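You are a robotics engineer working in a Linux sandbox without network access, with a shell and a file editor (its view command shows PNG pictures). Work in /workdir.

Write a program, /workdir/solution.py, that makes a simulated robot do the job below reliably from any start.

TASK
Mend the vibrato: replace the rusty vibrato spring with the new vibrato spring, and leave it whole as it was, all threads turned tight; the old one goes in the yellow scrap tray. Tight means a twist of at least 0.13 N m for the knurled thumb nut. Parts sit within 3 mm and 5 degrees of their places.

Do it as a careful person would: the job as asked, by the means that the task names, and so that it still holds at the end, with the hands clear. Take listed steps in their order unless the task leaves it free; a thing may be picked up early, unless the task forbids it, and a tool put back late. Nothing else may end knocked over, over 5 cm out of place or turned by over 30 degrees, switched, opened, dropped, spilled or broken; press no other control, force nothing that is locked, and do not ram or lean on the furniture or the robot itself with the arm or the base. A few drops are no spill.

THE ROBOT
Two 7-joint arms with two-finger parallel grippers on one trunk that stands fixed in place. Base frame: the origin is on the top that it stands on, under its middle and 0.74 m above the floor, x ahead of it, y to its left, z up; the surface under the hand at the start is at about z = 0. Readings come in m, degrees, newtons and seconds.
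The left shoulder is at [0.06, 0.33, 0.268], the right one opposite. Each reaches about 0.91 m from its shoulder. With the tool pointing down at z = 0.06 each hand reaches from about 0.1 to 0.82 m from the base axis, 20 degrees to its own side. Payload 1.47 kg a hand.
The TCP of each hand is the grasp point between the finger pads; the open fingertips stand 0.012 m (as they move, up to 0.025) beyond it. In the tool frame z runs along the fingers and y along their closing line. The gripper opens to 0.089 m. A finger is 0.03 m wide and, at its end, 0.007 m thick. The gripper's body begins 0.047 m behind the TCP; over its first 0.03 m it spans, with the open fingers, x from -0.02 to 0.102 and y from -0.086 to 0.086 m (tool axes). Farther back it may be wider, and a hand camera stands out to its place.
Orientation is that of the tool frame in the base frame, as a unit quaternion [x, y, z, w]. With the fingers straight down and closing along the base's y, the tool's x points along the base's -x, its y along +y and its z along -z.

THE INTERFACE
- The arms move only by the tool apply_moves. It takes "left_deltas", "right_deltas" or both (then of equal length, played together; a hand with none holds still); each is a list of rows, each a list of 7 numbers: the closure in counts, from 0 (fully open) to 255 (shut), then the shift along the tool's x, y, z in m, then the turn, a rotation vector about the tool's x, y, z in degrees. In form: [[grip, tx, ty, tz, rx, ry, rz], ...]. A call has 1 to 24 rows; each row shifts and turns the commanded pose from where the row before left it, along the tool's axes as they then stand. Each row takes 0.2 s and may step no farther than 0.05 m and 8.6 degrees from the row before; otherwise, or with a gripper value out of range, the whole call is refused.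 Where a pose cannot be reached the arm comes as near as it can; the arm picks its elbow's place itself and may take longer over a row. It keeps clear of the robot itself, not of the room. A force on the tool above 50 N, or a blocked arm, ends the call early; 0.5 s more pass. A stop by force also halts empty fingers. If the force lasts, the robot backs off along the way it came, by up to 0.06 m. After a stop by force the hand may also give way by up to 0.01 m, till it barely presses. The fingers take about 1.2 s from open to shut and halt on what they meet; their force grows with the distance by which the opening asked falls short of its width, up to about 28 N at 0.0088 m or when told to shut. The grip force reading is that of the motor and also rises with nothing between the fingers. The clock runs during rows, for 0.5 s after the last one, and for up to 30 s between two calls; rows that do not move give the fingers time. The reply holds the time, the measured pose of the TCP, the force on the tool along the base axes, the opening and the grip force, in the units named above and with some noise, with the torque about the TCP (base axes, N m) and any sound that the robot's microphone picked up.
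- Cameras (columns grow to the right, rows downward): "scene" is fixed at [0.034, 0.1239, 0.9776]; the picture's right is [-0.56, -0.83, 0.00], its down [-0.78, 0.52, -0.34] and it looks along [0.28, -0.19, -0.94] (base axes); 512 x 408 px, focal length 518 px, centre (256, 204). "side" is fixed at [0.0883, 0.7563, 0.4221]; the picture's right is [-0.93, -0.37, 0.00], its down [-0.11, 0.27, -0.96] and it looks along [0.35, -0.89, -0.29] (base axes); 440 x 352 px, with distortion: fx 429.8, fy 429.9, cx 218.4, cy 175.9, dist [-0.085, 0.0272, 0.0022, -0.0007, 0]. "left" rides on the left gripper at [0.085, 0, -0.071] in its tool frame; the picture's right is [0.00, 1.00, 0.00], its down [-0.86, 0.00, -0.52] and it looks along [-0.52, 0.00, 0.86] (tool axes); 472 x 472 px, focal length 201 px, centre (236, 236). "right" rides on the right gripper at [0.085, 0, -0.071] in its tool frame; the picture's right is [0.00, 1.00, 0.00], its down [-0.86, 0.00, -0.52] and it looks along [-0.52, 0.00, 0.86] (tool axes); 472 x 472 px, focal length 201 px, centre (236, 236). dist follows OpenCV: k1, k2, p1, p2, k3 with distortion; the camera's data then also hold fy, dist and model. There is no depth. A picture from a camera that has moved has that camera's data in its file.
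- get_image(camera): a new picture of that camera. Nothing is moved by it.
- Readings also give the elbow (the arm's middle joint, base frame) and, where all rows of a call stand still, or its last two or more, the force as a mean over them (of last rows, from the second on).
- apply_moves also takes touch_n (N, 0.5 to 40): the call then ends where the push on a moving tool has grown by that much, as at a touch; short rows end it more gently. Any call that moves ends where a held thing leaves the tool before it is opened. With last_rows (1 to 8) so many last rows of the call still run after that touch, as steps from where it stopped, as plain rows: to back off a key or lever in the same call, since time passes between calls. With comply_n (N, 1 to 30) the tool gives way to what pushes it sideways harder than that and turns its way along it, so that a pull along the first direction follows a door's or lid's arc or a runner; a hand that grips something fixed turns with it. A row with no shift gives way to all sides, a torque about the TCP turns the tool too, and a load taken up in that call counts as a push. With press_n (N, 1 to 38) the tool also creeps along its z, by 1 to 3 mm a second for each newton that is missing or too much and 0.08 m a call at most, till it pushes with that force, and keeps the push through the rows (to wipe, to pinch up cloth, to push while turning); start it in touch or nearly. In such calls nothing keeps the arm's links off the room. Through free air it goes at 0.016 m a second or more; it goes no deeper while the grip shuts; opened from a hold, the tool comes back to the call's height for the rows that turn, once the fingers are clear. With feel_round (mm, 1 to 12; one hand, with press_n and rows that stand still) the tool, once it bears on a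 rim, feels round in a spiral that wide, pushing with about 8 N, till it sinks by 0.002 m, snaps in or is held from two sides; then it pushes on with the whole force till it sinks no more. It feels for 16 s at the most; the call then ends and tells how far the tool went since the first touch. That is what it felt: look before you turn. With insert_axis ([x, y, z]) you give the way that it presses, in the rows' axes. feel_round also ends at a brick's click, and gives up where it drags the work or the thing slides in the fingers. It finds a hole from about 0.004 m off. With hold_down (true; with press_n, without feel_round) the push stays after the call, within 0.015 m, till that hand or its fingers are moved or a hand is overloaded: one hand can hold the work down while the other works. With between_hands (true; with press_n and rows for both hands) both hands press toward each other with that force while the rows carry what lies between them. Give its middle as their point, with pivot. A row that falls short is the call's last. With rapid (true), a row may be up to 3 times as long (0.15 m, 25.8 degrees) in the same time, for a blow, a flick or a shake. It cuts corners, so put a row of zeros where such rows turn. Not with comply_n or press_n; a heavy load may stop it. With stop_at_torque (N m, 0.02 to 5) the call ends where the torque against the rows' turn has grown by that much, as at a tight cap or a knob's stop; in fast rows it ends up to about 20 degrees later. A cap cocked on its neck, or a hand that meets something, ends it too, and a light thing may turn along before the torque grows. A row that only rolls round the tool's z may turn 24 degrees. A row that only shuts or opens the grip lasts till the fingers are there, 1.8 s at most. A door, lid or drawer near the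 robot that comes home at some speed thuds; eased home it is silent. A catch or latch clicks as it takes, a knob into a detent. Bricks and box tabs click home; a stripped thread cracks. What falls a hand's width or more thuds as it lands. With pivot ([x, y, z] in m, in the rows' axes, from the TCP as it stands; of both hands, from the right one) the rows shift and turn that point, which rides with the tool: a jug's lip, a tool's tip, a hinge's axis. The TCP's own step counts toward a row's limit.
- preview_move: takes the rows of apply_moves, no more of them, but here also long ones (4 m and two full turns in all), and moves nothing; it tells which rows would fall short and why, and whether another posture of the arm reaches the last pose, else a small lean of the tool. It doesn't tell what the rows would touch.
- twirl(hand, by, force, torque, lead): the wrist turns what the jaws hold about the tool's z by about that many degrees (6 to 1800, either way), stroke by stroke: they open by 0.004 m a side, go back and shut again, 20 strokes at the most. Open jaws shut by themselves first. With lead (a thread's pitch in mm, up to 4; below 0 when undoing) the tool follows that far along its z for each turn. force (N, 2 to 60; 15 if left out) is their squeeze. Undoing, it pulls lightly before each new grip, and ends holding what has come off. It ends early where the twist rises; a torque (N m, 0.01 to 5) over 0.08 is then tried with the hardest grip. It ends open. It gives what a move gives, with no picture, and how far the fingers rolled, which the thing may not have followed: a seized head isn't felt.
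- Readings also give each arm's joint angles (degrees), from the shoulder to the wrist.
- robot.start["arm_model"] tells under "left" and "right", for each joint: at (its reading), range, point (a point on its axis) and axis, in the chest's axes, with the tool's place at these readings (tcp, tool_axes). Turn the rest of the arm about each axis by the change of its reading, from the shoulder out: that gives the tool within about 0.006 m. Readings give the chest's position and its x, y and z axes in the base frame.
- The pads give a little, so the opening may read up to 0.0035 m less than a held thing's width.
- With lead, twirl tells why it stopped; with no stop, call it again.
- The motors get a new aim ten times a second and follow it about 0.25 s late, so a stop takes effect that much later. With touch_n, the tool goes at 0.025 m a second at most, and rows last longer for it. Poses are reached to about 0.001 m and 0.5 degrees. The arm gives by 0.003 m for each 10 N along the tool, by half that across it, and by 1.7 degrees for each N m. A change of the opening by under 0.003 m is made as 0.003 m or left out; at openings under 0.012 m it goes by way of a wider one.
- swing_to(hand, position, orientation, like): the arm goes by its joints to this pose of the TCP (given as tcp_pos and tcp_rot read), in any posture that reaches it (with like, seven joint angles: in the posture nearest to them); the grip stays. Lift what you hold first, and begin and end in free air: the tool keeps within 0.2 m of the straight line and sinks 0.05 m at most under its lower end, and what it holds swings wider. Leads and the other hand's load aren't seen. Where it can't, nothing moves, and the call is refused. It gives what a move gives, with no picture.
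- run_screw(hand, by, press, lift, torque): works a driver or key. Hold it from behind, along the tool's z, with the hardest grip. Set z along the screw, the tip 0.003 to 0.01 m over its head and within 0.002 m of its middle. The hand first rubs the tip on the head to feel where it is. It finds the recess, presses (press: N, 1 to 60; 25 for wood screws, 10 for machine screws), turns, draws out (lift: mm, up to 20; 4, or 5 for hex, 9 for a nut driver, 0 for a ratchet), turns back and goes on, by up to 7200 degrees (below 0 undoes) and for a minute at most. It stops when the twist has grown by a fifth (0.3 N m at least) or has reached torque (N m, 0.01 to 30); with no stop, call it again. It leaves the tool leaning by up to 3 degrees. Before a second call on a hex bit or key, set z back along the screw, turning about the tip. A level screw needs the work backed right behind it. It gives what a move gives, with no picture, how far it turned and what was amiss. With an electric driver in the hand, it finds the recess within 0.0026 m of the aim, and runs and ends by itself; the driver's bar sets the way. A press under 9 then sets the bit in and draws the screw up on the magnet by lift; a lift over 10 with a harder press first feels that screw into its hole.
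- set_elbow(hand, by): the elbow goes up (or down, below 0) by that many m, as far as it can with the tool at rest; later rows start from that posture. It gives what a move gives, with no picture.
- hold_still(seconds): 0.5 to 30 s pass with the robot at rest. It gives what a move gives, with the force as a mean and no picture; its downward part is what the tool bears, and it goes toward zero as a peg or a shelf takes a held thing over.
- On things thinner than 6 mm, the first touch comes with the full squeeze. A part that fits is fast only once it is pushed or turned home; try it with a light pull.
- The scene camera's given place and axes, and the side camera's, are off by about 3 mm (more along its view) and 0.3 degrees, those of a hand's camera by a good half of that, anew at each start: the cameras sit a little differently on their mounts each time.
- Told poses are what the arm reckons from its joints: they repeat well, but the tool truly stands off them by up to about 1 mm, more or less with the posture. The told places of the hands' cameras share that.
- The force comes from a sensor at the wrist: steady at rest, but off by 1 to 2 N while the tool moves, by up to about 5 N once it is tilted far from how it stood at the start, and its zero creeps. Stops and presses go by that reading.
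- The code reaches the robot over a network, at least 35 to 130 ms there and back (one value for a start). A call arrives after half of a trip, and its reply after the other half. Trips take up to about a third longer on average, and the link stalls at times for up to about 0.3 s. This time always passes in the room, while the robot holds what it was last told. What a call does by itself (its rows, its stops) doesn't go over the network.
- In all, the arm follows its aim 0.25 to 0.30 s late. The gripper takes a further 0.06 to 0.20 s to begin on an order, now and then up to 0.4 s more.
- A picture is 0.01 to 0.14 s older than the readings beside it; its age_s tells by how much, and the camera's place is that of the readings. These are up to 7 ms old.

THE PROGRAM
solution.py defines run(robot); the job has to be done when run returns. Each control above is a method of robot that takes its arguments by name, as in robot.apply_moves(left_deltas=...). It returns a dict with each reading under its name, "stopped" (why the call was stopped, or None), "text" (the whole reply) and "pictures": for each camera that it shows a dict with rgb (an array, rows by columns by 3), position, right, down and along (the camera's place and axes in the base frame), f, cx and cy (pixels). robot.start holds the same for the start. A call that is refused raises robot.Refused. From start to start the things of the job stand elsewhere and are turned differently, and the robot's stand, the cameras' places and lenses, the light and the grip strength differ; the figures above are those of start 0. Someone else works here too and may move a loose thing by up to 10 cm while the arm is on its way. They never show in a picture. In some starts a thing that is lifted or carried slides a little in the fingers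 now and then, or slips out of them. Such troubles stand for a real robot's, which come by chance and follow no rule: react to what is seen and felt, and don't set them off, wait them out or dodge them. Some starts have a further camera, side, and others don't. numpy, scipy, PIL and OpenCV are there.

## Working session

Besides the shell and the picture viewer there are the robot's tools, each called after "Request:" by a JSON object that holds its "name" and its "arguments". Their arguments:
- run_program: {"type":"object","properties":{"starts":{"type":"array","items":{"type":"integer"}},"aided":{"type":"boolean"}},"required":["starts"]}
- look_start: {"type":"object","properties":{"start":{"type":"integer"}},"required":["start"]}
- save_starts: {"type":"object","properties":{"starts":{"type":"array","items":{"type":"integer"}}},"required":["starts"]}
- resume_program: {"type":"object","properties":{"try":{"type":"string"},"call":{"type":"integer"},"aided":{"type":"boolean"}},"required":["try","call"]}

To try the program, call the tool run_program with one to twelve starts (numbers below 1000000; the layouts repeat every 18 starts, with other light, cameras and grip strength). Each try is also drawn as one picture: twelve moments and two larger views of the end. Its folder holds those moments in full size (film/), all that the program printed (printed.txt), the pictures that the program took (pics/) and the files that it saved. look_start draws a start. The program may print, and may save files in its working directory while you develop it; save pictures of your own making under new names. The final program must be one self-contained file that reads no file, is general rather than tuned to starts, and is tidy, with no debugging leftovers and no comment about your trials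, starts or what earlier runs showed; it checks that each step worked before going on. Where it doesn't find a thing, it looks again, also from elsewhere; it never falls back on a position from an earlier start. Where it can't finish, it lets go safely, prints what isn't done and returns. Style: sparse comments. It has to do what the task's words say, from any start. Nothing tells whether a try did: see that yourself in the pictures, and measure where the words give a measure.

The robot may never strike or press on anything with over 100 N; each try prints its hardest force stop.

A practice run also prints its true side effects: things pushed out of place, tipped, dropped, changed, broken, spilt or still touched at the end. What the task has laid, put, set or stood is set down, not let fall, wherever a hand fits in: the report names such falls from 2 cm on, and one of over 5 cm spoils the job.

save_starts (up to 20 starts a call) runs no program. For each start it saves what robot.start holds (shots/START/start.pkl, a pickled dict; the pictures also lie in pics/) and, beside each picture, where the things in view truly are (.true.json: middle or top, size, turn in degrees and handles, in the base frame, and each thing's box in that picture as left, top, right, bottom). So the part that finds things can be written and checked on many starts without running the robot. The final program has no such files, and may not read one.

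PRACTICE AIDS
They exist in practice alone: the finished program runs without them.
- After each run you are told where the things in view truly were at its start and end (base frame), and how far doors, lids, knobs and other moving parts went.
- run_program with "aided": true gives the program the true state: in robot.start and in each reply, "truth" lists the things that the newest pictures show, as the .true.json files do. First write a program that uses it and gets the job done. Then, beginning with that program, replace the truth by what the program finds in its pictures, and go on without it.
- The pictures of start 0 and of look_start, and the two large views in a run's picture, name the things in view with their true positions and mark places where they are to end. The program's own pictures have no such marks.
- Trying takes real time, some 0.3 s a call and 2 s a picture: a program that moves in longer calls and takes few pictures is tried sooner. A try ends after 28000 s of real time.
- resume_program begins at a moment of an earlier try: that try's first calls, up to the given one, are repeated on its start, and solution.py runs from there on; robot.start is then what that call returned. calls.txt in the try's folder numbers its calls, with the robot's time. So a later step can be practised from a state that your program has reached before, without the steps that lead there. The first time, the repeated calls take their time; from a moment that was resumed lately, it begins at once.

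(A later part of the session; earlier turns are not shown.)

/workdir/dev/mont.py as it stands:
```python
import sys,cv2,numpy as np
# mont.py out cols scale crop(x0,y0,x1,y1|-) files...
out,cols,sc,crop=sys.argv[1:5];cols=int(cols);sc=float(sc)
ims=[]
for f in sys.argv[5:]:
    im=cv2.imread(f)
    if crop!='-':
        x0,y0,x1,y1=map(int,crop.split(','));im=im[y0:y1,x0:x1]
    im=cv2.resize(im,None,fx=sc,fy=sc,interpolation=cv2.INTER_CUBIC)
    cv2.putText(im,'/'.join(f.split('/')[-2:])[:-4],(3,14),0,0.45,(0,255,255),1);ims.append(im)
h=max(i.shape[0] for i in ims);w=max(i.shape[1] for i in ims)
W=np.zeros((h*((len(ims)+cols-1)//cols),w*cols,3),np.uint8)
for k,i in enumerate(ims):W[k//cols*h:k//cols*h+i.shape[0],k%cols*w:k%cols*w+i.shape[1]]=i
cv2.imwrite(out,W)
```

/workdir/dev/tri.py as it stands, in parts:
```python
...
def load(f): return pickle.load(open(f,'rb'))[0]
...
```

Request:
{"name": "run_program", "arguments": {"starts": [1,2,3,4,5,8,10,13,14,15,16,17], "aided": true}}

```text
start 1: the program ran to its end; ended at 30 s after 31 calls; force stops 0; side effects: none; picture: runs/009_start1/film.png
truly, at the start (base frame, m): new vibrato spring middle [0.126, -0.115, 0.013], turned -8.0 degrees; vibrato arm middle [0.232, 0.073, 0.066], turned -90.0 degrees; fibre washer middle [0.232, 0.03, 0.072], turned -90.0 degrees; knurled thumb nut middle [0.232, 0.03, 0.079], turned -90.0 degrees; rusty vibrato spring middle [0.232, 0.03, 0.048], turned -90.0 degrees; scrap tray top [0.253, -0.205, 0.016], turned -90.0 degrees; vibrato leaflet middle [0.568, 0.077, 0.133], turned -89.0 degrees; yellow scrap tray middle [0.253, -0.205, 0.024], turned -90.0 degrees; vibrato tailpiece middle [0.268, 0.03, 0.048], turned -90.0 degrees; grey work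 board middle [0.283, 0.04, 0.012], turned -90.0 degrees
truly, at the end (base frame, m): new vibrato spring middle [0.126, -0.115, 0.013], turned -8.0 degrees; vibrato arm middle [0.232, 0.073, 0.066], turned -90.0 degrees; fibre washer middle [0.232, 0.03, 0.072], turned -90.0 degrees; knurled thumb nut middle [0.232, 0.03, 0.079], turned -90.0 degrees; rusty vibrato spring middle [0.232, 0.03, 0.048], turned -90.0 degrees; scrap tray top [0.253, -0.205, 0.016], turned -90.0 degrees; yellow scrap tray middle [0.253, -0.205, 0.024], turned -90.0 degrees; vibrato tailpiece middle [0.268, 0.03, 0.048], turned -90.0 degrees; grey work board middle [0.283, 0.04, 0.012], turned -90.0 degrees; vibrato leaflet middle [0.568, 0.077, 0.133], turned -89.0 degrees; polishing cloth middle [0.146, -0.53, 0.018], its own corners [[0.08, -0.466, 0.001], [0.052, -0.546, 0.023], [0.202, -0.526, 0.001], [0.171, -0.424, 0.001]], 25% lying open
mid [ 0.4 -0.3  0.2] 0.1 [51.3, -20.8, 8.5, 145.9, 3.6, 54.9, -122.8] []
still | p [0.2319, 0.0295, 0.1089] F [0.4, 0.1, 0.0] op 0.054 ff 0.2 J7 -122.1 stop 
c0 [-0.1 -0.5 -0.1] 0.1 [51.1, -12.6, 9.4, 151.8, 3.1, 40.6, -122.1] []
still | p [0.2315, 0.03, 0.1094] F [0.3, 0.0, 0.0] op 0.054 ff 0.1 J7 -35.4 stop 
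c [-0.5  0.   0.4] 0.2 [40.2, -13.3, 20.5, 151.8, 7.2, 40.9, -35.4] []
still | p [0.232, 0.0298, 0.1094] F [0.1, -0.1, 0.0] op 0.054 ff 0.1 J7 50.6 stop 
c [ 0.  -0.2  0.4] 0.3 [28.2, -14.7, 32.7, 151.7, 12.4, 41.3, 50.6] []
still | p [0.232, 0.03, 0.1094] F [0.1, 0.1, -0.2] op 0.054 ff 0.0 J7 135.7 stop 
c [0.  0.  0.4] 0.1 [14.1, -17.9, 47.4, 151.3, 19.2, 42.7, 135.7] []
away [-0.2  0.5  0. ] 0.3 [22.5, -69.3, -10.4, 167.3, -9.5, 81.7, -69.8] []
rover [-0.1  0.5 -0.4] 0.3 [71.7, -51.5, -25.5, 155.0, -20.6, 74.8, -119.2] []
s0 [-0.2 -0.5 -0.3] 0.2 [82.7, -47.7, -11.0, 170.8, -9.8, 56.8, -99.4] []
still | p [0.1266, -0.1151, 0.0731] F [0.2, 0.1, 0.3] op 0.054 ff 0.0 J7 -99.4 stop 
s1 [ 0.6 -0.1  0.1] 0.1 [81.9, -35.9, -12.7, 176.1, -11.7, 39.7, -99.4] []
still | p [0.1269, -0.1151, 0.0728] F [0.4, 0.5, 0.3] op 0.054 ff 0.1 J7 -172.7 stop 
s2 [ 0.9 -0.1 -0.2] 0.2 [102.2, -41.5, -40.2, 174.6, -36.5, 45.6, -172.7] []

start 2: the program ran to its end; ended at 29 s after 31 calls; force stops 0; side effects: none; picture: runs/009_start2/film.png
truly, at the start (base frame, m): new vibrato spring middle [0.296, -0.081, 0.025], turned -116.0 degrees; vibrato arm middle [0.282, 0.123, 0.066], turned -90.0 degrees; fibre washer middle [0.282, 0.08, 0.072], turned -90.0 degrees; knurled thumb nut middle [0.282, 0.08, 0.079], turned -90.0 degrees; rusty vibrato spring middle [0.282, 0.08, 0.048], turned -90.0 degrees; scrap tray top [0.303, -0.155, 0.016], turned -90.0 degrees; vibrato leaflet middle [0.623, 0.118, 0.133], turned -91.0 degrees; yellow scrap tray middle [0.303, -0.155, 0.024], turned -90.0 degrees; vibrato tailpiece middle [0.318, 0.08, 0.048], turned -90.0 degrees; grey work board middle [0.333, 0.09, 0.012], turned -90.0 degrees
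truly, at the end (base frame, m): new vibrato spring middle [0.296, -0.081, 0.025], turned -116.0 degrees; vibrato arm middle [0.282, 0.123, 0.066], turned -90.0 degrees; fibre washer middle [0.282, 0.08, 0.072], turned -90.0 degrees; knurled thumb nut middle [0.282, 0.08, 0.079], turned -90.0 degrees; rusty vibrato spring middle [0.282, 0.08, 0.048], turned -90.0 degrees; scrap tray top [0.303, -0.155, 0.016], turned -90.0 degrees; yellow scrap tray middle [0.303, -0.155, 0.024], turned -90.0 degrees; vibrato tailpiece middle [0.318, 0.08, 0.048], turned -90.0 degrees; grey work board middle [0.333, 0.09, 0.012], turned -90.0 degrees; vibrato leaflet middle [0.623, 0.118, 0.133], turned -91.0 degrees; polishing cloth middle [0.196, -0.48, 0.018], its own corners [[0.13, -0.416, 0.001], [0.102, -0.496, 0.023], [0.252, -0.476, 0.001], [0.221, -0.374, 0.001]], 25% lying open
mid [ 0.1 -0.1 -0.1] 0.2 [47.0, -23.1, 1.3, 148.0, 0.7, 55.1, -132.1] []
still | p [0.2814, 0.0796, 0.1097] F [0.1, 0.1, -0.1] op 0.0539 ff 0.0 J7 -131.9 stop 
c0 [-0.6 -0.4  0.7] 0.0 [47.1, -14.9, 1.5, 154.0, 0.6, 40.9, -131.9] []
still | p [0.2819, 0.0794, 0.1089] F [0.2, 0.2, 0.1] op 0.0539 ff 0.0 J7 -45.8 stop 
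c [-0.1 -0.6 -0.1] 0.2 [35.0, -15.0, 13.8, 153.8, 5.6, 41.0, -45.8] []
still | p [0.2819, 0.0796, 0.109] F [0.3, 0.3, 0.0] op 0.0539 ff 0.0 J7 39.9 stop 
c [-0.1 -0.4  0. ] 0.2 [22.4, -16.4, 26.9, 153.8, 11.2, 41.5, 39.9] []
still | p [0.282, 0.0797, 0.1094] F [0.2, 0.3, -0.1] op 0.0539 ff 0.0 J7 123.7 stop 
c [ 0.  -0.3  0.4] 0.2 [8.4, -19.3, 41.4, 153.5, 19.1, 42.7, 123.7] []
away [-0.7  0.  -0.6] 0.4 [18.7, -53.8, -9.8, 162.2, -8.1, 71.0, -74.4] []
rover [-0.7  0.  -0.4] 0.3 [69.5, -51.1, -23.8, 155.3, -19.2, 74.3, -120.6] []
s0 [-0.3 -0.1 -0.1] 0.3 [78.8, -20.7, -32.0, 149.2, -14.2, 49.7, -122.2] []
still | p [0.296, -0.0816, 0.0848] F [0.1, 0.2, 0.2] op 0.0539 ff 0.0 J7 -125.7 stop 
s1 [ 0.  -0.6 -0.2] 0.2 [80.2, -11.0, -34.9, 153.5, -10.7, 36.1, -125.7] []
still | p [0.2963, -0.0809, 0.085] F [0.1, 0.3, 0.1] op 0.0539 ff 0.0 J7 -175.3 stop 
s2 [0.3 0.1 0. ] 0.3 [128.5, -61.0, -80.8, 147.8, -66.6, 70.2, -175.3] []

start 3: the program ran to its end; ended at 31 s after 31 calls; force stops 0; side effects: none; picture: runs/009_start3/film.png
truly, at the start (base frame, m): new vibrato spring middle [0.236, -0.175, 0.025], turned 178.0 degrees; vibrato arm middle [0.232, 0.023, 0.066], turned -90.0 degrees; fibre washer middle [0.232, -0.02, 0.072], turned -90.0 degrees; knurled thumb nut middle [0.232, -0.02, 0.079], turned -90.0 degrees; rusty vibrato spring middle [0.232, -0.02, 0.048], turned -90.0 degrees; scrap tray top [0.253, -0.255, 0.016], turned -90.0 degrees; vibrato leaflet middle [0.555, 0.027, 0.133], turned -90.0 degrees; yellow scrap tray middle [0.253, -0.255, 0.024], turned -90.0 degrees; vibrato tailpiece middle [0.268, -0.02, 0.048], turned -90.0 degrees; grey work board middle [0.283, -0.01, 0.012], turned -90.0 degrees
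truly, at the end (base frame, m): new vibrato spring middle [0.236, -0.175, 0.025], turned 178.0 degrees; vibrato arm middle [0.232, 0.023, 0.066], turned -90.0 degrees; fibre washer middle [0.232, -0.02, 0.072], turned -90.0 degrees; knurled thumb nut middle [0.232, -0.02, 0.079], turned -90.0 degrees; rusty vibrato spring middle [0.232, -0.02, 0.048], turned -90.0 degrees; scrap tray top [0.253, -0.255, 0.016], turned -90.0 degrees; yellow scrap tray middle [0.253, -0.255, 0.024], turned -90.0 degrees; vibrato tailpiece middle [0.268, -0.02, 0.048], turned -90.0 degrees; grey work board middle [0.283, -0.01, 0.012], turned -90.0 degrees; vibrato leaflet middle [0.555, 0.027, 0.133], turned -90.0 degrees; polishing cloth middle [0.146, -0.58, 0.018], its own corners [[0.08, -0.516, 0.001], [0.052, -0.596, 0.023], [0.202, -0.576, 0.001], [0.171, -0.474, 0.001]], 25% lying open
mid [-0.2 -0.5 -0.2] 0.3 [33.5, -13.2, 29.3, 137.6, 7.9, 54.5, -122.3] []
still | p [0.2319, -0.02, 0.1087] F [-0.1, 0.1, 0.3] op 0.054 ff 0.0 J7 -118.9 stop 
c0 [-0.1  0.  -0.3] 0.2 [32.9, -4.7, 31.0, 143.2, 3.8, 41.0, -118.9] []
still | p [0.2319, -0.02, 0.1082] F [0.2, 0.3, 0.2] op 0.054 ff 0.0 J7 -29.8 stop 
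c [-0.1  0.  -0.8] 0.3 [28.3, -4.9, 35.6, 143.2, 4.5, 41.0, -29.8] []
still | p [0.2321, -0.0198, 0.1086] F [0.1, 0.2, 0.2] op 0.054 ff 0.0 J7 59.3 stop 
c [ 0.1  0.2 -0.4] 0.2 [23.0, -5.5, 40.8, 143.3, 5.7, 41.0, 59.3] []
still | p [0.2324, -0.0196, 0.1086] F [0.1, 0.3, -0.1] op 0.054 ff 0.1 J7 148.6 stop 
c [ 0.4  0.4 -0.4] 0.1 [16.5, -6.2, 47.4, 143.4, 6.9, 40.9, 148.6] []
away [-0.3  0.   0.1] 0.5 [15.0, -68.5, -4.4, 167.5, -3.8, 80.8, -76.0] []
rover [-0.7 -0.3 -0.7] 0.2 [72.1, -52.3, -25.9, 155.3, -21.1, 74.9, -118.8] []
s0 [ 0.2 -1.   0.1] 0.1 [69.3, -50.9, -29.5, 167.0, -25.5, 62.4, -117.9] []
still | p [0.2357, -0.1755, 0.0851] F [0.0, -0.2, 0.0] op 0.054 ff 0.0 J7 -116.8 stop 
s1 [-0.3 -0.5  0.1] 0.2 [69.1, -40.6, -35.7, 172.6, -31.5, 46.6, -116.8] []
still | p [0.2359, -0.1758, 0.0849] F [-0.1, 0.0, -0.1] op 0.054 ff 0.1 J7 -175.5 stop 
s2 [-0.1 -0.8 -0.1] 0.1 [107.4, -91.6, -72.3, 166.7, -73.1, 95.6, -175.5] []

start 4: the program ran to its end; ended at 29 s after 31 calls; force stops 0; side effects: none; picture: runs/009_start4/film.png
truly, at the start (base frame, m): new vibrato spring middle [0.086, -0.164, 0.013], turned -6.0 degrees; vibrato arm middle [0.182, 0.073, 0.066], turned -90.0 degrees; fibre washer middle [0.182, 0.03, 0.072], turned -90.0 degrees; knurled thumb nut middle [0.182, 0.03, 0.079], turned -90.0 degrees; rusty vibrato spring middle [0.182, 0.03, 0.048], turned -90.0 degrees; scrap tray top [0.203, -0.205, 0.016], turned -90.0 degrees; vibrato leaflet middle [0.521, -0.041, 0.133], turned -91.0 degrees; vibrato tailpiece middle [0.218, 0.03, 0.048], turned -90.0 degrees; grey work board middle [0.233, 0.04, 0.012], turned -90.0 degrees; yellow scrap tray middle [0.203, -0.205, 0.024], turned -90.0 degrees
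truly, at the end (base frame, m): new vibrato spring middle [0.086, -0.164, 0.013], turned -6.0 degrees; vibrato arm middle [0.182, 0.073, 0.066], turned -90.0 degrees; fibre washer middle [0.182, 0.03, 0.072], turned -90.0 degrees; knurled thumb nut middle [0.182, 0.03, 0.079], turned -90.0 degrees; rusty vibrato spring middle [0.182, 0.03, 0.048], turned -90.0 degrees; scrap tray top [0.203, -0.205, 0.016], turned -90.0 degrees; yellow scrap tray middle [0.203, -0.205, 0.024], turned -90.0 degrees; vibrato tailpiece middle [0.218, 0.03, 0.048], turned -90.0 degrees; grey work board middle [0.233, 0.04, 0.012], turned -90.0 degrees; polishing cloth middle [0.096, -0.53, 0.018], its own corners [[0.03, -0.466, 0.001], [0.002, -0.546, 0.023], [0.152, -0.526, 0.001], [0.121, -0.424, 0.001]], 25% lying open; vibrato leaflet middle [0.521, -0.041, 0.133], turned -91.0 degrees
mid [-0.3 -0.4 -0.5] 0.2 [43.9, -27.5, 23.0, 149.5, 12.3, 56.7, -122.3] []
still | p [0.1818, 0.0302, 0.1094] F [0.0, -0.4, -0.2] op 0.0538 ff 0.1 J7 -121.0 stop 
c0 [-0.2  0.2  0.4] 0.0 [43.5, -18.7, 25.5, 155.7, 11.9, 41.9, -121.0] []
still | p [0.1819, 0.0295, 0.1086] F [0.2, -0.5, -0.4] op 0.0538 ff 0.0 J7 -38.2 stop 
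c [-0.1 -0.5 -0.4] 0.2 [28.1, -21.7, 41.5, 155.1, 21.1, 43.6, -38.2] []
still | p [0.1818, 0.0295, 0.1086] F [-0.1, -0.1, -0.4] op 0.0538 ff 0.1 J7 41.4 stop 
c [-0.2 -0.5 -0.4] 0.3 [11.6, -29.9, 58.4, 154.0, 34.8, 48.4, 41.4] []
still | p [0.1818, 0.0301, 0.1093] F [0.2, -0.5, 0.0] op 0.0538 ff 0.2 J7 119.0 stop 
c [-0.2  0.1  0.3] 0.2 [-1.5, -46.0, 69.9, 152.0, 51.1, 60.0, 119.0] []
away [ -0.5 -12.8  -5.4] 0.3 [20.8, -84.4, -1.2, 171.9, -1.0, 92.4, -69.3] ["left hand out of reach, approached as far as the arm can: row 5 (row 5: the arm would meet the robot's body; short by 0.013 m and 0.0 degrees)"]
rover [-0.6  0.1  0. ] 0.3 [81.8, -56.0, -32.7, 154.3, -27.3, 78.6, -112.1] []
s0 [0.  0.2 0.2] 0.3 [91.5, -70.6, -12.0, 178.6, -12.2, 72.1, -88.8] []
still | p [0.0855, -0.1636, 0.0734] F [0.0, -0.3, 0.2] op 0.0538 ff 0.0 J7 -56.8 stop 
s1 [-0.5  0.4  0.4] 0.1 [122.2, -89.9, -64.9, 181.2, -65.0, 89.4, -56.8] []
still | p [0.0865, -0.1636, 0.0731] F [0.0, -0.2, 0.2] op 0.0538 ff 0.1 J7 -114.7 stop 
s2 [0.5 0.4 0.1] 29.1 [125.9, -98.4, -69.5, 180.3, -69.2, 98.1, -114.7] []

start 5: the program ran to its end; ended at 31 s after 31 calls; force stops 0; side effects: none; picture: runs/009_start5/film.png
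truly, at the start (base frame, m): new vibrato spring middle [0.336, -0.076, 0.025], turned 45.0 degrees; vibrato arm middle [0.282, 0.123, 0.066], turned -90.0 degrees; fibre washer middle [0.282, 0.08, 0.072], turned -90.0 degrees; knurled thumb nut middle [0.282, 0.08, 0.079], turned -90.0 degrees; rusty vibrato spring middle [0.282, 0.08, 0.048], turned -90.0 degrees; scrap tray top [0.303, -0.155, 0.016], turned -90.0 degrees; vibrato leaflet middle [0.609, 0.093, 0.133], turned -86.0 degrees; vibrato tailpiece middle [0.318, 0.08, 0.048], turned -90.0 degrees; grey work board middle [0.333, 0.09, 0.012], turned -90.0 degrees; yellow scrap tray middle [0.303, -0.155, 0.024], turned -90.0 degrees
truly, at the end (base frame, m): new vibrato spring middle [0.336, -0.076, 0.025], turned 45.0 degrees; vibrato arm middle [0.282, 0.123, 0.066], turned -90.0 degrees; fibre washer middle [0.282, 0.08, 0.072], turned -90.0 degrees; knurled thumb nut middle [0.282, 0.08, 0.079], turned -90.0 degrees; rusty vibrato spring middle [0.282, 0.08, 0.048], turned -90.0 degrees; scrap tray top [0.303, -0.155, 0.016], turned -90.0 degrees; yellow scrap tray middle [0.303, -0.155, 0.024], turned -90.0 degrees; vibrato tailpiece middle [0.318, 0.08, 0.048], turned -90.0 degrees; grey work board middle [0.333, 0.09, 0.012], turned -90.0 degrees; vibrato leaflet middle [0.609, 0.093, 0.133], turned -86.0 degrees
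mid [ 0.3  0.6 -0.2] 0.2 [88.9, -29.4, -38.3, 147.2, -20.9, 58.5, -114.2] []
still | p [0.2822, 0.0802, 0.1096] F [0.0, -0.1, 0.2] op 0.054 ff 0.0 J7 -116.5 stop 
c0 [0.2 0.2 0.6] 0.1 [90.3, -19.8, -43.4, 153.3, -20.0, 43.2, -116.5] []
still | p [0.2821, 0.0802, 0.1099] F [0.4, -0.1, 0.0] op 0.054 ff 0.1 J7 -33.0 stop 
c [0.1 0.2 0.9] 0.2 [75.1, -16.6, -27.7, 153.7, -11.4, 41.7, -33.0] []
still | p [0.2825, 0.08, 0.1097] F [0.1, 0.4, 0.1] op 0.054 ff 0.1 J7 52.2 stop 
c [0.5 0.  0.7] 0.4 [62.3, -15.3, -14.5, 154.0, -5.6, 40.9, 52.2] []
still | p [0.2821, 0.0803, 0.1097] F [0.1, 0.0, 0.0] op 0.054 ff 0.0 J7 139.1 stop 
c [0.1 0.3 0.7] 0.3 [50.3, -15.0, -1.9, 154.2, -0.9, 40.6, 139.1] []
away [0.5 0.6 0.6] 0.3 [47.4, -62.5, -32.6, 160.2, -28.9, 79.3, -53.2] []
rover [-0.9  0.1 -0.1] 0.3 [43.8, -46.6, -2.8, 156.0, -2.4, 70.7, -137.3] []
s0 [-0.2  0.3 -0.4] 0.2 [45.8, -11.2, -3.1, 143.6, -0.8, 47.7, -136.7] []
still | p [0.3361, -0.0757, 0.0852] F [0.0, 0.2, 0.1] op 0.054 ff 0.1 J7 -137.1 stop 
s1 [0.1 0.3 0.2] 0.2 [45.6, -3.3, -3.0, 147.3, -0.3, 36.1, -137.1] []
still | p [0.3359, -0.0756, 0.0849] F [0.1, -0.2, -0.1] op 0.054 ff 0.1 J7 -175.5 stop 
s2 [-0.1  0.4 -0.1] 0.2 [133.9, -77.9, -81.6, 140.4, -75.9, 86.0, -175.5] []

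start 8: the program ran to its end; ended at 30 s after 31 calls; force stops 0; side effects: none; picture: runs/009_start8/film.png
truly, at the start (base frame, m): new vibrato spring middle [0.259, -0.066, 0.025], turned -64.0 degrees; vibrato arm middle [0.282, 0.123, 0.066], turned -90.0 degrees; fibre washer middle [0.282, 0.08, 0.072], turned -90.0 degrees; knurled thumb nut middle [0.282, 0.08, 0.079], turned -90.0 degrees; rusty vibrato spring middle [0.282, 0.08, 0.048], turned -90.0 degrees; scrap tray top [0.264, -0.16, 0.016], turned -37.0 degrees; vibrato leaflet middle [0.615, -0.026, 0.133], turned -88.0 degrees; yellow scrap tray middle [0.264, -0.16, 0.024], turned -37.0 degrees; vibrato tailpiece middle [0.318, 0.08, 0.048], turned -90.0 degrees; grey work board middle [0.333, 0.09, 0.012], turned -90.0 degrees
truly, at the end (base frame, m): new vibrato spring middle [0.259, -0.066, 0.025], turned -64.0 degrees; vibrato arm middle [0.282, 0.123, 0.066], turned -90.0 degrees; fibre washer middle [0.282, 0.08, 0.072], turned -90.0 degrees; knurled thumb nut middle [0.282, 0.08, 0.079], turned -90.0 degrees; rusty vibrato spring middle [0.282, 0.08, 0.048], turned -90.0 degrees; scrap tray top [0.264, -0.16, 0.016], turned -37.0 degrees; yellow scrap tray middle [0.264, -0.16, 0.024], turned -37.0 degrees; vibrato tailpiece middle [0.318, 0.08, 0.048], turned -90.0 degrees; grey work board middle [0.333, 0.09, 0.012], turned -90.0 degrees; vibrato leaflet middle [0.615, -0.026, 0.133], turned -88.0 degrees; polishing cloth middle [0.196, -0.48, 0.018], its own corners [[0.13, -0.416, 0.001], [0.102, -0.496, 0.023], [0.252, -0.476, 0.001], [0.221, -0.374, 0.001]], 25% lying open
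mid [-0.2 -0.7  0.2] 0.2 [56.7, -23.3, -7.8, 147.9, -3.7, 55.3, -128.4] []
still | p [0.2821, 0.0799, 0.1096] F [0.0, 0.1, 0.1] op 0.054 ff 0.1 J7 -129.1 stop 
c0 [ 0.1 -0.1  0.6] 0.1 [56.6, -15.0, -8.5, 154.0, -3.3, 40.9, -129.1] []
still | p [0.2821, 0.0796, 0.1092] F [0.1, -0.1, 0.2] op 0.054 ff 0.0 J7 -43.0 stop 
c [ 0.1 -0.4  0.2] 0.2 [44.0, -14.8, 4.6, 153.9, 1.9, 40.8, -43.0] []
still | p [0.2821, 0.0796, 0.1088] F [0.3, -0.2, 0.2] op 0.054 ff 0.0 J7 42.7 stop 
c [ 0.1 -0.4 -0.2] 0.4 [31.3, -15.4, 17.6, 154.0, 7.4, 40.8, 42.7] []
still | p [0.2819, 0.079, 0.1091] F [0.0, 0.3, 0.0] op 0.054 ff 0.1 J7 128.9 stop 
c [-0.1 -1.   0.1] 0.2 [20.2, -16.7, 29.3, 153.8, 12.4, 41.5, 128.9] []
away [-0.4 -0.3 -0.3] 0.4 [26.3, -54.9, -16.2, 161.8, -13.6, 72.2, -69.0] []
rover [-0.5  0.  -0.2] 0.2 [51.9, -47.2, -9.8, 155.8, -7.7, 71.2, -132.3] []
s0 [-0.4  0.1 -0.1] 0.3 [58.4, -20.4, -5.4, 151.8, -2.6, 48.8, -124.9] []
still | p [0.2588, -0.0657, 0.0849] F [0.1, -0.1, 0.1] op 0.054 ff 0.0 J7 -125.5 stop 
s1 [-0.2  0.3 -0.1] 0.2 [58.5, -11.6, -5.7, 156.0, -2.0, 35.6, -125.5] []
still | p [0.2589, -0.0659, 0.085] F [-0.2, -0.2, 0.0] op 0.054 ff 0.1 J7 -175.2 stop 
s2 [-0.1  0.1  0. ] 0.4 [128.4, -45.9, -77.7, 151.4, -56.4, 57.8, -175.2] []

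start 10: the program ran to its end; ended at 30 s after 31 calls; force stops 0; side effects: none; picture: runs/009_start10/film.png
truly, at the start (base frame, m): new vibrato spring middle [0.193, -0.119, 0.011], turned 90.0 degrees; vibrato arm middle [0.282, 0.123, 0.066], turned -90.0 degrees; fibre washer middle [0.282, 0.08, 0.072], turned -90.0 degrees; knurled thumb nut middle [0.282, 0.08, 0.079], turned -90.0 degrees; rusty vibrato spring middle [0.282, 0.08, 0.048], turned -90.0 degrees; scrap tray top [0.303, -0.155, 0.016], turned -90.0 degrees; vibrato leaflet middle [0.612, 0.127, 0.133], turned -91.0 degrees; yellow scrap tray middle [0.303, -0.155, 0.024], turned -90.0 degrees; vibrato tailpiece middle [0.318, 0.08, 0.048], turned -90.0 degrees; grey work board middle [0.333, 0.09, 0.012], turned -90.0 degrees
truly, at the end (base frame, m): new vibrato spring middle [0.193, -0.119, 0.011], turned 90.0 degrees; vibrato arm middle [0.282, 0.123, 0.066], turned -90.0 degrees; fibre washer middle [0.282, 0.08, 0.072], turned -90.0 degrees; knurled thumb nut middle [0.282, 0.08, 0.079], turned -90.0 degrees; rusty vibrato spring middle [0.282, 0.08, 0.048], turned -90.0 degrees; scrap tray top [0.303, -0.155, 0.016], turned -90.0 degrees; yellow scrap tray middle [0.303, -0.155, 0.024], turned -90.0 degrees; vibrato tailpiece middle [0.318, 0.08, 0.048], turned -90.0 degrees; grey work board middle [0.333, 0.09, 0.012], turned -90.0 degrees; vibrato leaflet middle [0.612, 0.127, 0.133], turned -91.0 degrees; polishing cloth middle [0.196, -0.48, 0.018], its own corners [[0.13, -0.416, 0.001], [0.102, -0.496, 0.023], [0.252, -0.476, 0.001], [0.221, -0.374, 0.001]], 25% lying open
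mid [-0.2  0.4 -0.1] 0.3 [46.3, -23.0, 1.9, 147.9, 1.0, 55.4, -132.4] []
still | p [0.2817, 0.0807, 0.1099] F [0.0, 0.0, 0.1] op 0.0541 ff 0.0 J7 -132.2 stop 
c0 [-0.3  0.7  0.9] 0.2 [46.3, -14.9, 2.1, 154.0, 0.9, 41.1, -132.2] []
still | p [0.2818, 0.0804, 0.1095] F [-0.1, -0.1, -0.2] op 0.0541 ff 0.2 J7 -46.3 stop 
c [-0.2  0.4  0.5] 0.2 [34.3, -15.3, 14.5, 153.9, 5.9, 41.2, -46.3] []
still | p [0.282, 0.0805, 0.1089] F [-0.2, -0.1, 0.0] op 0.0541 ff 0.1 J7 38.9 stop 
c [ 0.   0.5 -0.1] 0.4 [21.6, -16.5, 27.6, 153.9, 11.8, 41.5, 38.9] []
still | p [0.2817, 0.0807, 0.109] F [-0.1, 0.0, 0.0] op 0.0541 ff 0.0 J7 123.3 stop 
c [-0.3  0.7  0. ] 0.2 [7.4, -19.8, 42.5, 153.6, 19.8, 42.8, 123.3] []
away [ 0.  -0.4  0.3] 0.2 [18.4, -53.3, -9.4, 161.9, -7.7, 71.1, -74.7] []
rover [-0.5  0.3 -0.2] 0.3 [57.3, -48.1, -14.1, 155.8, -11.2, 71.6, -128.4] []
s0 [-0.5  0.2 -0.6] 0.3 [64.2, -39.2, -6.9, 167.3, -5.8, 51.9, -117.4] []
still | p [0.1925, -0.1184, 0.0706] F [-0.5, -0.2, 0.2] op 0.0541 ff 0.1 J7 -117.5 stop 
s1 [-0.5  0.6 -0.4] 0.3 [64.2, -27.5, -8.0, 172.1, -6.5, 35.2, -117.5] []
still | p [0.1932, -0.1186, 0.0705] F [0.0, -0.1, -0.1] op 0.0541 ff 0.0 J7 -175.3 stop 
s2 [ 0.2  0.4 -0.5] 0.2 [107.8, -45.0, -61.1, 168.2, -52.4, 51.5, -175.3] []

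start 13: the program ran to its end; ended at 31 s after 31 calls; force stops 0; side effects: none; picture: runs/009_start13/film.png
truly, at the start (base frame, m): new vibrato spring middle [0.233, -0.084, 0.025], turned -43.0 degrees; vibrato arm middle [0.282, 0.123, 0.066], turned -90.0 degrees; fibre washer middle [0.282, 0.08, 0.072], turned -90.0 degrees; knurled thumb nut middle [0.282, 0.08, 0.079], turned -90.0 degrees; rusty vibrato spring middle [0.282, 0.08, 0.048], turned -90.0 degrees; scrap tray top [0.303, -0.155, 0.016], turned -90.0 degrees; yellow scrap tray middle [0.303, -0.155, 0.024], turned -90.0 degrees; vibrato tailpiece middle [0.318, 0.08, 0.048], turned -90.0 degrees; grey work board middle [0.333, 0.09, 0.012], turned -90.0 degrees; vibrato leaflet middle [0.603, -0.011, 0.133], turned -88.0 degrees
truly, at the end (base frame, m): new vibrato spring middle [0.233, -0.084, 0.025], turned -43.0 degrees; vibrato arm middle [0.282, 0.123, 0.066], turned -90.0 degrees; fibre washer middle [0.282, 0.08, 0.072], turned -90.0 degrees; knurled thumb nut middle [0.282, 0.08, 0.079], turned -90.0 degrees; rusty vibrato spring middle [0.282, 0.08, 0.048], turned -90.0 degrees; scrap tray top [0.303, -0.155, 0.016], turned -90.0 degrees; yellow scrap tray middle [0.303, -0.155, 0.024], turned -90.0 degrees; vibrato tailpiece middle [0.318, 0.08, 0.048], turned -90.0 degrees; grey work board middle [0.333, 0.09, 0.012], turned -90.0 degrees; vibrato leaflet middle [0.603, -0.011, 0.133], turned -88.0 degrees; polishing cloth middle [0.196, -0.48, 0.018], its own corners [[0.13, -0.416, 0.001], [0.102, -0.496, 0.023], [0.252, -0.476, 0.001], [0.221, -0.374, 0.001]], 25% lying open
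mid [-0.1  0.8 -0.1] 0.2 [56.9, -23.4, -8.2, 148.0, -3.9, 55.3, -128.5] []
still | p [0.2818, 0.0804, 0.1095] F [-0.1, -0.2, 0.1] op 0.0539 ff 0.1 J7 -129.0 stop 
c0 [-0.2  0.4  0.5] 0.0 [56.9, -15.1, -8.9, 154.0, -3.5, 41.0, -129.0] []
still | p [0.2819, 0.0804, 0.1092] F [0.0, 0.0, 0.0] op 0.0539 ff 0.1 J7 -43.3 stop 
c [-0.1  0.4  0.2] 0.4 [44.2, -14.9, 4.3, 154.0, 1.8, 40.9, -43.3] []
still | p [0.2819, 0.0802, 0.1088] F [0.1, 0.0, 0.1] op 0.0539 ff 0.1 J7 42.5 stop 
c [-0.1  0.2 -0.2] 0.3 [31.3, -15.5, 17.5, 154.1, 7.4, 40.9, 42.5] []
still | p [0.2821, 0.0799, 0.1088] F [0.1, 0.1, 0.3] op 0.0539 ff 0.0 J7 129.2 stop 
c [ 0.1 -0.1 -0.2] 0.1 [20.0, -16.7, 29.5, 153.8, 12.2, 41.4, 129.2] []
away [-0.3  0.1 -0.4] 0.3 [26.0, -54.9, -16.0, 161.8, -13.4, 72.2, -69.2] []
rover [-0.2 -0.3 -0.5] 0.3 [56.6, -47.9, -13.7, 155.8, -10.8, 71.7, -129.2] []
s0 [-0.3  0.  -0.6] 0.2 [63.8, -27.5, -9.0, 157.3, -5.5, 50.1, -120.8] []
still | p [0.233, -0.0842, 0.085] F [0.2, -0.3, -0.1] op 0.0539 ff 0.1 J7 -121.4 stop 
s1 [ 0.  -0.2  0. ] 0.1 [64.0, -18.1, -10.0, 161.7, -5.2, 36.2, -121.4] []
still | p [0.2328, -0.0841, 0.0849] F [0.2, -0.1, -0.3] op 0.0539 ff 0.0 J7 -175.2 stop 
s2 [-0.2 -0.1 -0.1] 0.3 [120.5, -44.7, -70.5, 157.6, -54.0, 55.4, -175.2] []

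start 14: the program ran to its end; ended at 29 s after 31 calls; force stops 0; side effects: none; picture: runs/009_start14/film.png
truly, at the start (base frame, m): new vibrato spring middle [0.334, -0.171, 0.025], turned 41.0 degrees; vibrato arm middle [0.282, 0.023, 0.066], turned -90.0 degrees; fibre washer middle [0.282, -0.02, 0.072], turned -90.0 degrees; knurled thumb nut middle [0.282, -0.02, 0.079], turned -90.0 degrees; rusty vibrato spring middle [0.282, -0.02, 0.048], turned -90.0 degrees; scrap tray top [0.303, -0.255, 0.016], turned -90.0 degrees; yellow scrap tray middle [0.303, -0.255, 0.024], turned -90.0 degrees; vibrato tailpiece middle [0.318, -0.02, 0.048], turned -90.0 degrees; vibrato leaflet middle [0.615, 0.024, 0.133], turned -91.0 degrees; grey work board middle [0.333, -0.01, 0.012], turned -90.0 degrees; polishing cloth middle [0.196, -0.58, 0.018], its own corners [[0.13, -0.516, 0.001], [0.102, -0.596, 0.023], [0.252, -0.576, 0.001], [0.221, -0.474, 0.001]], 25% lying open
truly, at the end (base frame, m): new vibrato spring middle [0.334, -0.171, 0.025], turned 41.0 degrees; vibrato arm middle [0.282, 0.023, 0.066], turned -90.0 degrees; fibre washer middle [0.282, -0.02, 0.072], turned -90.0 degrees; knurled thumb nut middle [0.282, -0.02, 0.079], turned -90.0 degrees; rusty vibrato spring middle [0.282, -0.02, 0.048], turned -90.0 degrees; scrap tray top [0.303, -0.255, 0.016], turned -90.0 degrees; yellow scrap tray middle [0.303, -0.255, 0.024], turned -90.0 degrees; vibrato tailpiece middle [0.318, -0.02, 0.048], turned -90.0 degrees; grey work board middle [0.333, -0.01, 0.012], turned -90.0 degrees; vibrato leaflet middle [0.615, 0.024, 0.133], turned -91.0 degrees
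mid [-0.1  0.  -0.2] 0.3 [53.6, -7.0, 4.0, 133.1, 0.5, 54.1, -122.8] []
still | p [0.2815, -0.0199, 0.1092] F [0.0, 0.2, 0.2] op 0.054 ff 0.1 J7 -122.3 stop 
c0 [-0.5  0.1  0.2] 0.1 [53.2, 0.2, 4.5, 138.3, -0.1, 41.6, -122.3] []
still | p [0.2821, -0.0194, 0.1088] F [0.1, -0.1, 0.0] op 0.054 ff 0.0 J7 -32.5 stop 
c [ 0.1  0.6 -0.2] 0.1 [51.6, 0.2, 5.9, 138.3, 0.0, 41.7, -32.5] []
still | p [0.2826, -0.0196, 0.1092] F [0.1, 0.1, 0.0] op 0.054 ff 0.0 J7 57.4 stop 
c [0.6 0.4 0.2] 0.2 [50.2, 0.1, 7.3, 138.3, 0.2, 41.6, 57.4] []
still | p [0.2821, -0.0197, 0.1091] F [0.0, 0.0, 0.0] op 0.054 ff 0.1 J7 147.7 stop 
c [0.1 0.3 0.1] 0.3 [48.8, 0.0, 8.8, 138.6, -0.1, 41.2, 147.7] []
away [-0.8  0.3  0.6] 0.4 [24.4, -54.8, -14.7, 161.9, -12.3, 72.1, -70.3] []
rover [-0.8  0.3 -0.3] 0.2 [-33.5, -81.2, 47.2, 150.6, 47.4, 101.2, 168.0] []
s0 [-0.1 -0.4 -0.3] 0.4 [-48.5, -71.4, 67.0, 148.3, 60.8, 85.9, 160.6] []
still | p [0.3334, -0.1712, 0.0849] F [-0.1, 0.0, 0.2] op 0.054 ff 0.0 J7 159.1 stop 
s1 [-0.6 -0.2 -0.1] 0.1 [-48.7, -71.6, 78.0, 152.2, 70.9, 79.1, 159.1] []
still | p [0.3341, -0.1711, 0.0847] F [-0.1, -0.1, 0.1] op 0.054 ff 0.0 J7 73.0 stop 
s2 [ 0.1 -0.1 -0.3] 0.2 [-45.6, -58.8, 77.5, 152.9, 64.1, 67.8, 73.0] []

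start 15: the program ran to its end; ended at 30 s after 31 calls; force stops 0; side effects: none; picture: runs/009_start15/film.png
truly, at the start (base frame, m): new vibrato spring middle [0.273, -0.065, 0.025], turned -90.0 degrees; vibrato arm middle [0.282, 0.123, 0.066], turned -90.0 degrees; fibre washer middle [0.282, 0.08, 0.072], turned -90.0 degrees; knurled thumb nut middle [0.282, 0.08, 0.079], turned -90.0 degrees; rusty vibrato spring middle [0.282, 0.08, 0.048], turned -90.0 degrees; scrap tray top [0.258, -0.163, 0.016], turned -116.0 degrees; vibrato leaflet middle [0.625, 0.103, 0.133], turned -88.0 degrees; yellow scrap tray middle [0.258, -0.163, 0.024], turned -116.0 degrees; vibrato tailpiece middle [0.318, 0.08, 0.048], turned -90.0 degrees; grey work board middle [0.333, 0.09, 0.012], turned -90.0 degrees
truly, at the end (base frame, m): new vibrato spring middle [0.273, -0.065, 0.025], turned -90.0 degrees; vibrato arm middle [0.282, 0.123, 0.066], turned -90.0 degrees; fibre washer middle [0.282, 0.08, 0.072], turned -90.0 degrees; knurled thumb nut middle [0.282, 0.08, 0.079], turned -90.0 degrees; rusty vibrato spring middle [0.282, 0.08, 0.048], turned -90.0 degrees; scrap tray top [0.258, -0.163, 0.016], turned -116.0 degrees; yellow scrap tray middle [0.258, -0.163, 0.024], turned -116.0 degrees; vibrato tailpiece middle [0.318, 0.08, 0.048], turned -90.0 degrees; grey work board middle [0.333, 0.09, 0.012], turned -90.0 degrees; vibrato leaflet middle [0.625, 0.103, 0.133], turned -88.0 degrees
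mid [0.4 0.  0.2] 0.3 [47.0, -23.0, 1.2, 147.9, 0.6, 55.3, -132.4] []
still | p [0.2819, 0.0806, 0.1095] F [0.0, 0.0, 0.1] op 0.054 ff 0.1 J7 -132.3 stop 
c0 [-0.1  0.6  0.5] 0.2 [47.0, -14.9, 1.4, 154.0, 0.5, 40.9, -132.3] []
still | p [0.2818, 0.0805, 0.1091] F [-0.1, 0.0, 0.1] op 0.054 ff 0.0 J7 -46.0 stop 
c [-0.2  0.5  0.1] 0.2 [34.9, -15.2, 13.9, 154.0, 5.7, 41.0, -46.0] []
still | p [0.2825, 0.0803, 0.1093] F [0.1, 0.0, 0.0] op 0.054 ff 0.1 J7 39.4 stop 
c [0.5 0.3 0.3] 0.3 [22.2, -16.5, 27.0, 153.9, 11.5, 41.3, 39.4] []
still | p [0.2822, 0.0799, 0.1091] F [-0.1, 0.2, 0.1] op 0.054 ff 0.1 J7 124.0 stop 
c [ 0.2 -0.1  0.1] 0.1 [7.9, -19.1, 41.9, 153.3, 18.8, 42.9, 124.0] []
away [-0.2  0.2  0.3] 0.2 [18.7, -53.5, -9.6, 161.9, -8.2, 71.2, -74.4] []
rover [-0.2  0.  -0.4] 0.3 [69.9, -51.1, -24.2, 155.2, -19.5, 74.4, -120.3] []
s0 [ 0.7 -0.2 -0.4] 0.3 [80.2, -20.6, -29.0, 149.7, -13.1, 49.5, -118.6] []
still | p [0.2734, -0.0652, 0.0848] F [0.0, 0.3, 0.0] op 0.054 ff 0.0 J7 -121.5 stop 
s1 [ 0.4 -0.2 -0.2] 0.1 [81.4, -11.2, -31.4, 154.1, -10.0, 36.0, -121.5] []
still | p [0.2734, -0.0649, 0.0849] F [0.0, 0.2, 0.2] op 0.054 ff 0.0 J7 -175.3 stop 
s2 [ 0.4  0.1 -0.1] 0.3 [129.9, -49.4, -79.9, 149.3, -59.3, 60.4, -175.3] []

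start 16: the program ran to its end; ended at 34 s after 31 calls; force stops 0; side effects: none; picture: runs/009_start16/film.png
truly, at the start (base frame, m): new vibrato spring middle [0.347, -0.078, 0.025], turned 136.0 degrees; vibrato arm middle [0.282, 0.123, 0.066], turned -90.0 degrees; fibre washer middle [0.282, 0.08, 0.072], turned -90.0 degrees; knurled thumb nut middle [0.282, 0.08, 0.079], turned -90.0 degrees; rusty vibrato spring middle [0.282, 0.08, 0.048], turned -90.0 degrees; scrap tray top [0.235, -0.153, 0.016], turned 153.0 degrees; vibrato leaflet middle [0.619, 0.096, 0.133], turned -87.0 degrees; vibrato tailpiece middle [0.318, 0.08, 0.048], turned -90.0 degrees; grey work board middle [0.333, 0.09, 0.012], turned -90.0 degrees; yellow scrap tray middle [0.235, -0.153, 0.024], turned 153.0 degrees
truly, at the end (base frame, m): new vibrato spring middle [0.347, -0.078, 0.025], turned 136.0 degrees; vibrato arm middle [0.282, 0.123, 0.066], turned -90.0 degrees; fibre washer middle [0.282, 0.08, 0.072], turned -90.0 degrees; knurled thumb nut middle [0.282, 0.08, 0.079], turned -90.0 degrees; rusty vibrato spring middle [0.282, 0.08, 0.048], turned -90.0 degrees; scrap tray top [0.235, -0.153, 0.016], turned 153.0 degrees; yellow scrap tray middle [0.235, -0.153, 0.024], turned 153.0 degrees; vibrato tailpiece middle [0.318, 0.08, 0.048], turned -90.0 degrees; grey work board middle [0.333, 0.09, 0.012], turned -90.0 degrees; vibrato leaflet middle [0.619, 0.096, 0.133], turned -87.0 degrees
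mid [0.2 0.8 0. ] 0.1 [46.8, -23.1, 1.3, 148.0, 0.7, 55.2, -132.3] []
still | p [0.2815, 0.08, 0.1088] F [-0.2, -0.2, 0.2] op 0.054 ff 0.1 J7 -132.1 stop 
c0 [-0.5  0.  -0.2] 0.0 [46.9, -14.8, 1.6, 154.1, 0.7, 40.7, -132.1] []
still | p [0.2822, 0.0799, 0.1085] F [-0.1, 0.1, 0.1] op 0.054 ff 0.2 J7 -46.0 stop 
c [ 0.2 -0.1 -0.5] 0.1 [34.8, -15.0, 14.0, 153.9, 5.6, 40.9, -46.0] []
still | p [0.2822, 0.0802, 0.1089] F [0.2, -0.1, 0.2] op 0.054 ff 0.2 J7 39.6 stop 
c [ 0.2  0.2 -0.1] 0.3 [22.2, -16.5, 27.0, 153.9, 11.5, 41.3, 39.6] []
still | p [0.2821, 0.0801, 0.1088] F [0.4, 0.1, 0.5] op 0.054 ff 0.1 J7 124.0 stop 
c [ 0.1  0.1 -0.2] 0.2 [8.0, -19.4, 41.8, 153.6, 19.2, 42.5, 124.0] []
away [0.2 0.4 0.1] 0.4 [18.5, -53.4, -9.8, 162.0, -8.0, 71.1, -74.7] []
rover [ 0.   1.  -0.3] 0.1 [49.4, -46.7, -7.6, 155.8, -6.0, 70.8, -133.9] []
s0 [-1.   0.2 -0.3] 0.0 [52.5, -10.3, -11.0, 142.5, -2.6, 47.5, -136.6] []
still | p [0.3464, -0.078, 0.0849] F [-0.2, 0.0, -0.3] op 0.054 ff 0.0 J7 -138.1 stop 
s1 [-0.6  0.  -0.1] 0.0 [52.4, -2.3, -11.1, 146.2, -0.7, 36.1, -138.1] []
still | p [0.3473, -0.0787, 0.0845] F [0.0, -0.1, -0.1] op 0.054 ff 0.0 J7 -175.4 stop 
s2 [ 0.3 -0.7 -0.5] 0.2 [135.1, -87.4, -79.8, 138.9, -80.8, 94.7, -175.4] []

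start 17: the program ran to its end; ended at 31 s after 31 calls; force stops 0; side effects: none; picture: runs/009_start17/film.png
truly, at the start (base frame, m): new vibrato spring middle [0.193, -0.139, 0.011], turned 88.0 degrees; vibrato arm middle [0.282, 0.123, 0.066], turned -90.0 degrees; fibre washer middle [0.282, 0.08, 0.072], turned -90.0 degrees; knurled thumb nut middle [0.282, 0.08, 0.079], turned -90.0 degrees; rusty vibrato spring middle [0.282, 0.08, 0.048], turned -90.0 degrees; scrap tray top [0.303, -0.155, 0.016], turned -90.0 degrees; vibrato tailpiece middle [0.318, 0.08, 0.048], turned -90.0 degrees; grey work board middle [0.333, 0.09, 0.012], turned -90.0 degrees; vibrato leaflet middle [0.606, 0.083, 0.133], turned -93.0 degrees; yellow scrap tray middle [0.303, -0.155, 0.024], turned -90.0 degrees
truly, at the end (base frame, m): new vibrato spring middle [0.193, -0.139, 0.011], turned 88.0 degrees; vibrato arm middle [0.282, 0.123, 0.066], turned -90.0 degrees; fibre washer middle [0.282, 0.08, 0.072], turned -90.0 degrees; knurled thumb nut middle [0.282, 0.08, 0.079], turned -90.0 degrees; rusty vibrato spring middle [0.282, 0.08, 0.048], turned -90.0 degrees; scrap tray top [0.303, -0.155, 0.016], turned -90.0 degrees; yellow scrap tray middle [0.303, -0.155, 0.024], turned -90.0 degrees; vibrato tailpiece middle [0.318, 0.08, 0.048], turned -90.0 degrees; grey work board middle [0.333, 0.09, 0.012], turned -90.0 degrees; polishing cloth middle [0.196, -0.48, 0.018], its own corners [[0.13, -0.416, 0.001], [0.101, -0.496, 0.023], [0.252, -0.476, 0.001], [0.221, -0.374, 0.001]], 25% lying open; vibrato leaflet middle [0.606, 0.083, 0.133], turned -93.0 degrees
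mid [-0.1  0.5  0.4] 0.1 [46.4, -23.3, 1.9, 148.0, 1.0, 55.3, -132.4] []
still | p [0.2816, 0.0801, 0.1095] F [-0.2, -0.1, -0.3] op 0.054 ff 0.1 J7 -132.2 stop 
c0 [-0.4  0.1  0.5] 0.0 [46.4, -14.9, 2.1, 154.1, 0.8, 40.8, -132.2] []
still | p [0.2819, 0.0797, 0.109] F [0.2, 0.0, -0.3] op 0.054 ff 0.1 J7 -46.3 stop 
c [-0.1 -0.3  0. ] 0.2 [34.3, -15.1, 14.5, 153.9, 5.9, 41.0, -46.3] []
still | p [0.2822, 0.08, 0.1089] F [0.0, -0.3, -0.2] op 0.054 ff 0.2 J7 38.9 stop 
c [ 0.2  0.  -0.1] 0.4 [21.7, -16.5, 27.4, 153.9, 11.8, 41.4, 38.9] []
still | p [0.2822, 0.08, 0.1089] F [-0.3, -0.6, 0.2] op 0.054 ff 0.0 J7 123.8 stop 
c [ 0.2  0.  -0.1] 0.2 [7.4, -19.4, 42.4, 153.4, 19.2, 42.8, 123.8] []
away [-0.3  0.6  0.1] 0.2 [18.5, -53.6, -9.6, 162.1, -8.0, 71.1, -74.6] []
rover [-0.2  0.5 -0.6] 0.3 [57.0, -47.7, -13.8, 155.7, -11.0, 71.6, -128.8] []
s0 [ 0.4  0.  -0.3] 0.3 [62.2, -44.2, -7.8, 169.7, -6.9, 54.6, -119.4] []
still | p [0.1935, -0.1395, 0.0707] F [-0.2, 0.1, 0.1] op 0.054 ff 0.1 J7 -119.4 stop 
s1 [ 0.5 -0.5 -0.3] 0.1 [61.8, -32.5, -9.3, 175.0, -8.3, 37.5, -119.4] []
still | p [0.1934, -0.1387, 0.0706] F [0.2, 0.4, 0.2] op 0.054 ff 0.0 J7 -175.4 stop 
s2 [ 0.4  0.3 -0.4] 0.1 [104.2, -53.3, -62.2, 170.7, -56.9, 57.9, -175.4] []
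```

```bash
cd /workdir; python3 -c "
import pickle
for s in range(18):
    d=pickle.load(open(f'shots/{s}/start.pkl','rb'));print(s,[int(x) for x in d['left_joint angles']],[int(x) for x in d['right_joint angles']])
"; python3 dev/mont.py v.png 8 1.7 176,190,296,310 $(for s in 1 2 3 4 5 8 10 13 14 15 16 17; do echo runs/009_start$s/{c0,c1,c3,s1}.png; done)
```

```text
0 [47, -14, -9, 111, -2, 82, -140] [80, -33, -47, 124, -24, 80, -138]
1 [39, -10, -12, 122, -2, 67, -151] [76, -37, -47, 129, -27, 79, -138]
2 [39, -17, -15, 122, -4, 74, -154] [82, -22, -50, 120, -17, 74, -140]
3 [24, 7, 15, 93, -1, 79, -140] [65, -54, -35, 129, -28, 97, -141]
4 [28, 0, 4, 112, 0, 68, -147] [85, -48, -48, 120, -34, 95, -135]
5 [84, -34, -50, 123, -26, 80, -136] [45, -14, -7, 114, -1, 79, -141]
6 [61, -23, -22, 117, -8, 84, -138] [86, -46, -52, 121, -34, 91, -136]
7 [82, -37, -50, 128, -28, 78, -135] [45, -14, -7, 115, -1, 79, -141]
8 [52, -32, -18, 124, -9, 87, -142] [56, -10, -27, 118, -5, 71, -148]
9 [59, -37, -22, 124, -13, 91, -139] [36, -7, -8, 119, -1, 67, -150]
10 [37, -21, -15, 124, -6, 76, -155] [60, -29, -23, 126, -11, 81, -138]
11 [67, -27, -47, 117, -19, 82, -153] [59, -28, -22, 122, -10, 83, -139]
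12 [83, -37, -47, 120, -27, 87, -135] [47, -16, -10, 115, -2, 80, -141]
13 [52, -32, -18, 125, -9, 85, -142] [61, -25, -23, 122, -9, 81, -138]
14 [47, -14, -9, 110, -2, 84, -140] [-56, -38, 39, 128, 23, 83, 154]
15 [39, -16, -14, 120, -4, 76, -154] [82, -24, -50, 123, -19, 74, -139]
16 [38, -16, -14, 127, -4, 67, -154] [51, -23, -15, 125, -6, 77, -141]
17 [36, -23, -17, 134, -7, 69, -156] [60, -29, -22, 122, -10, 84, -139]
```

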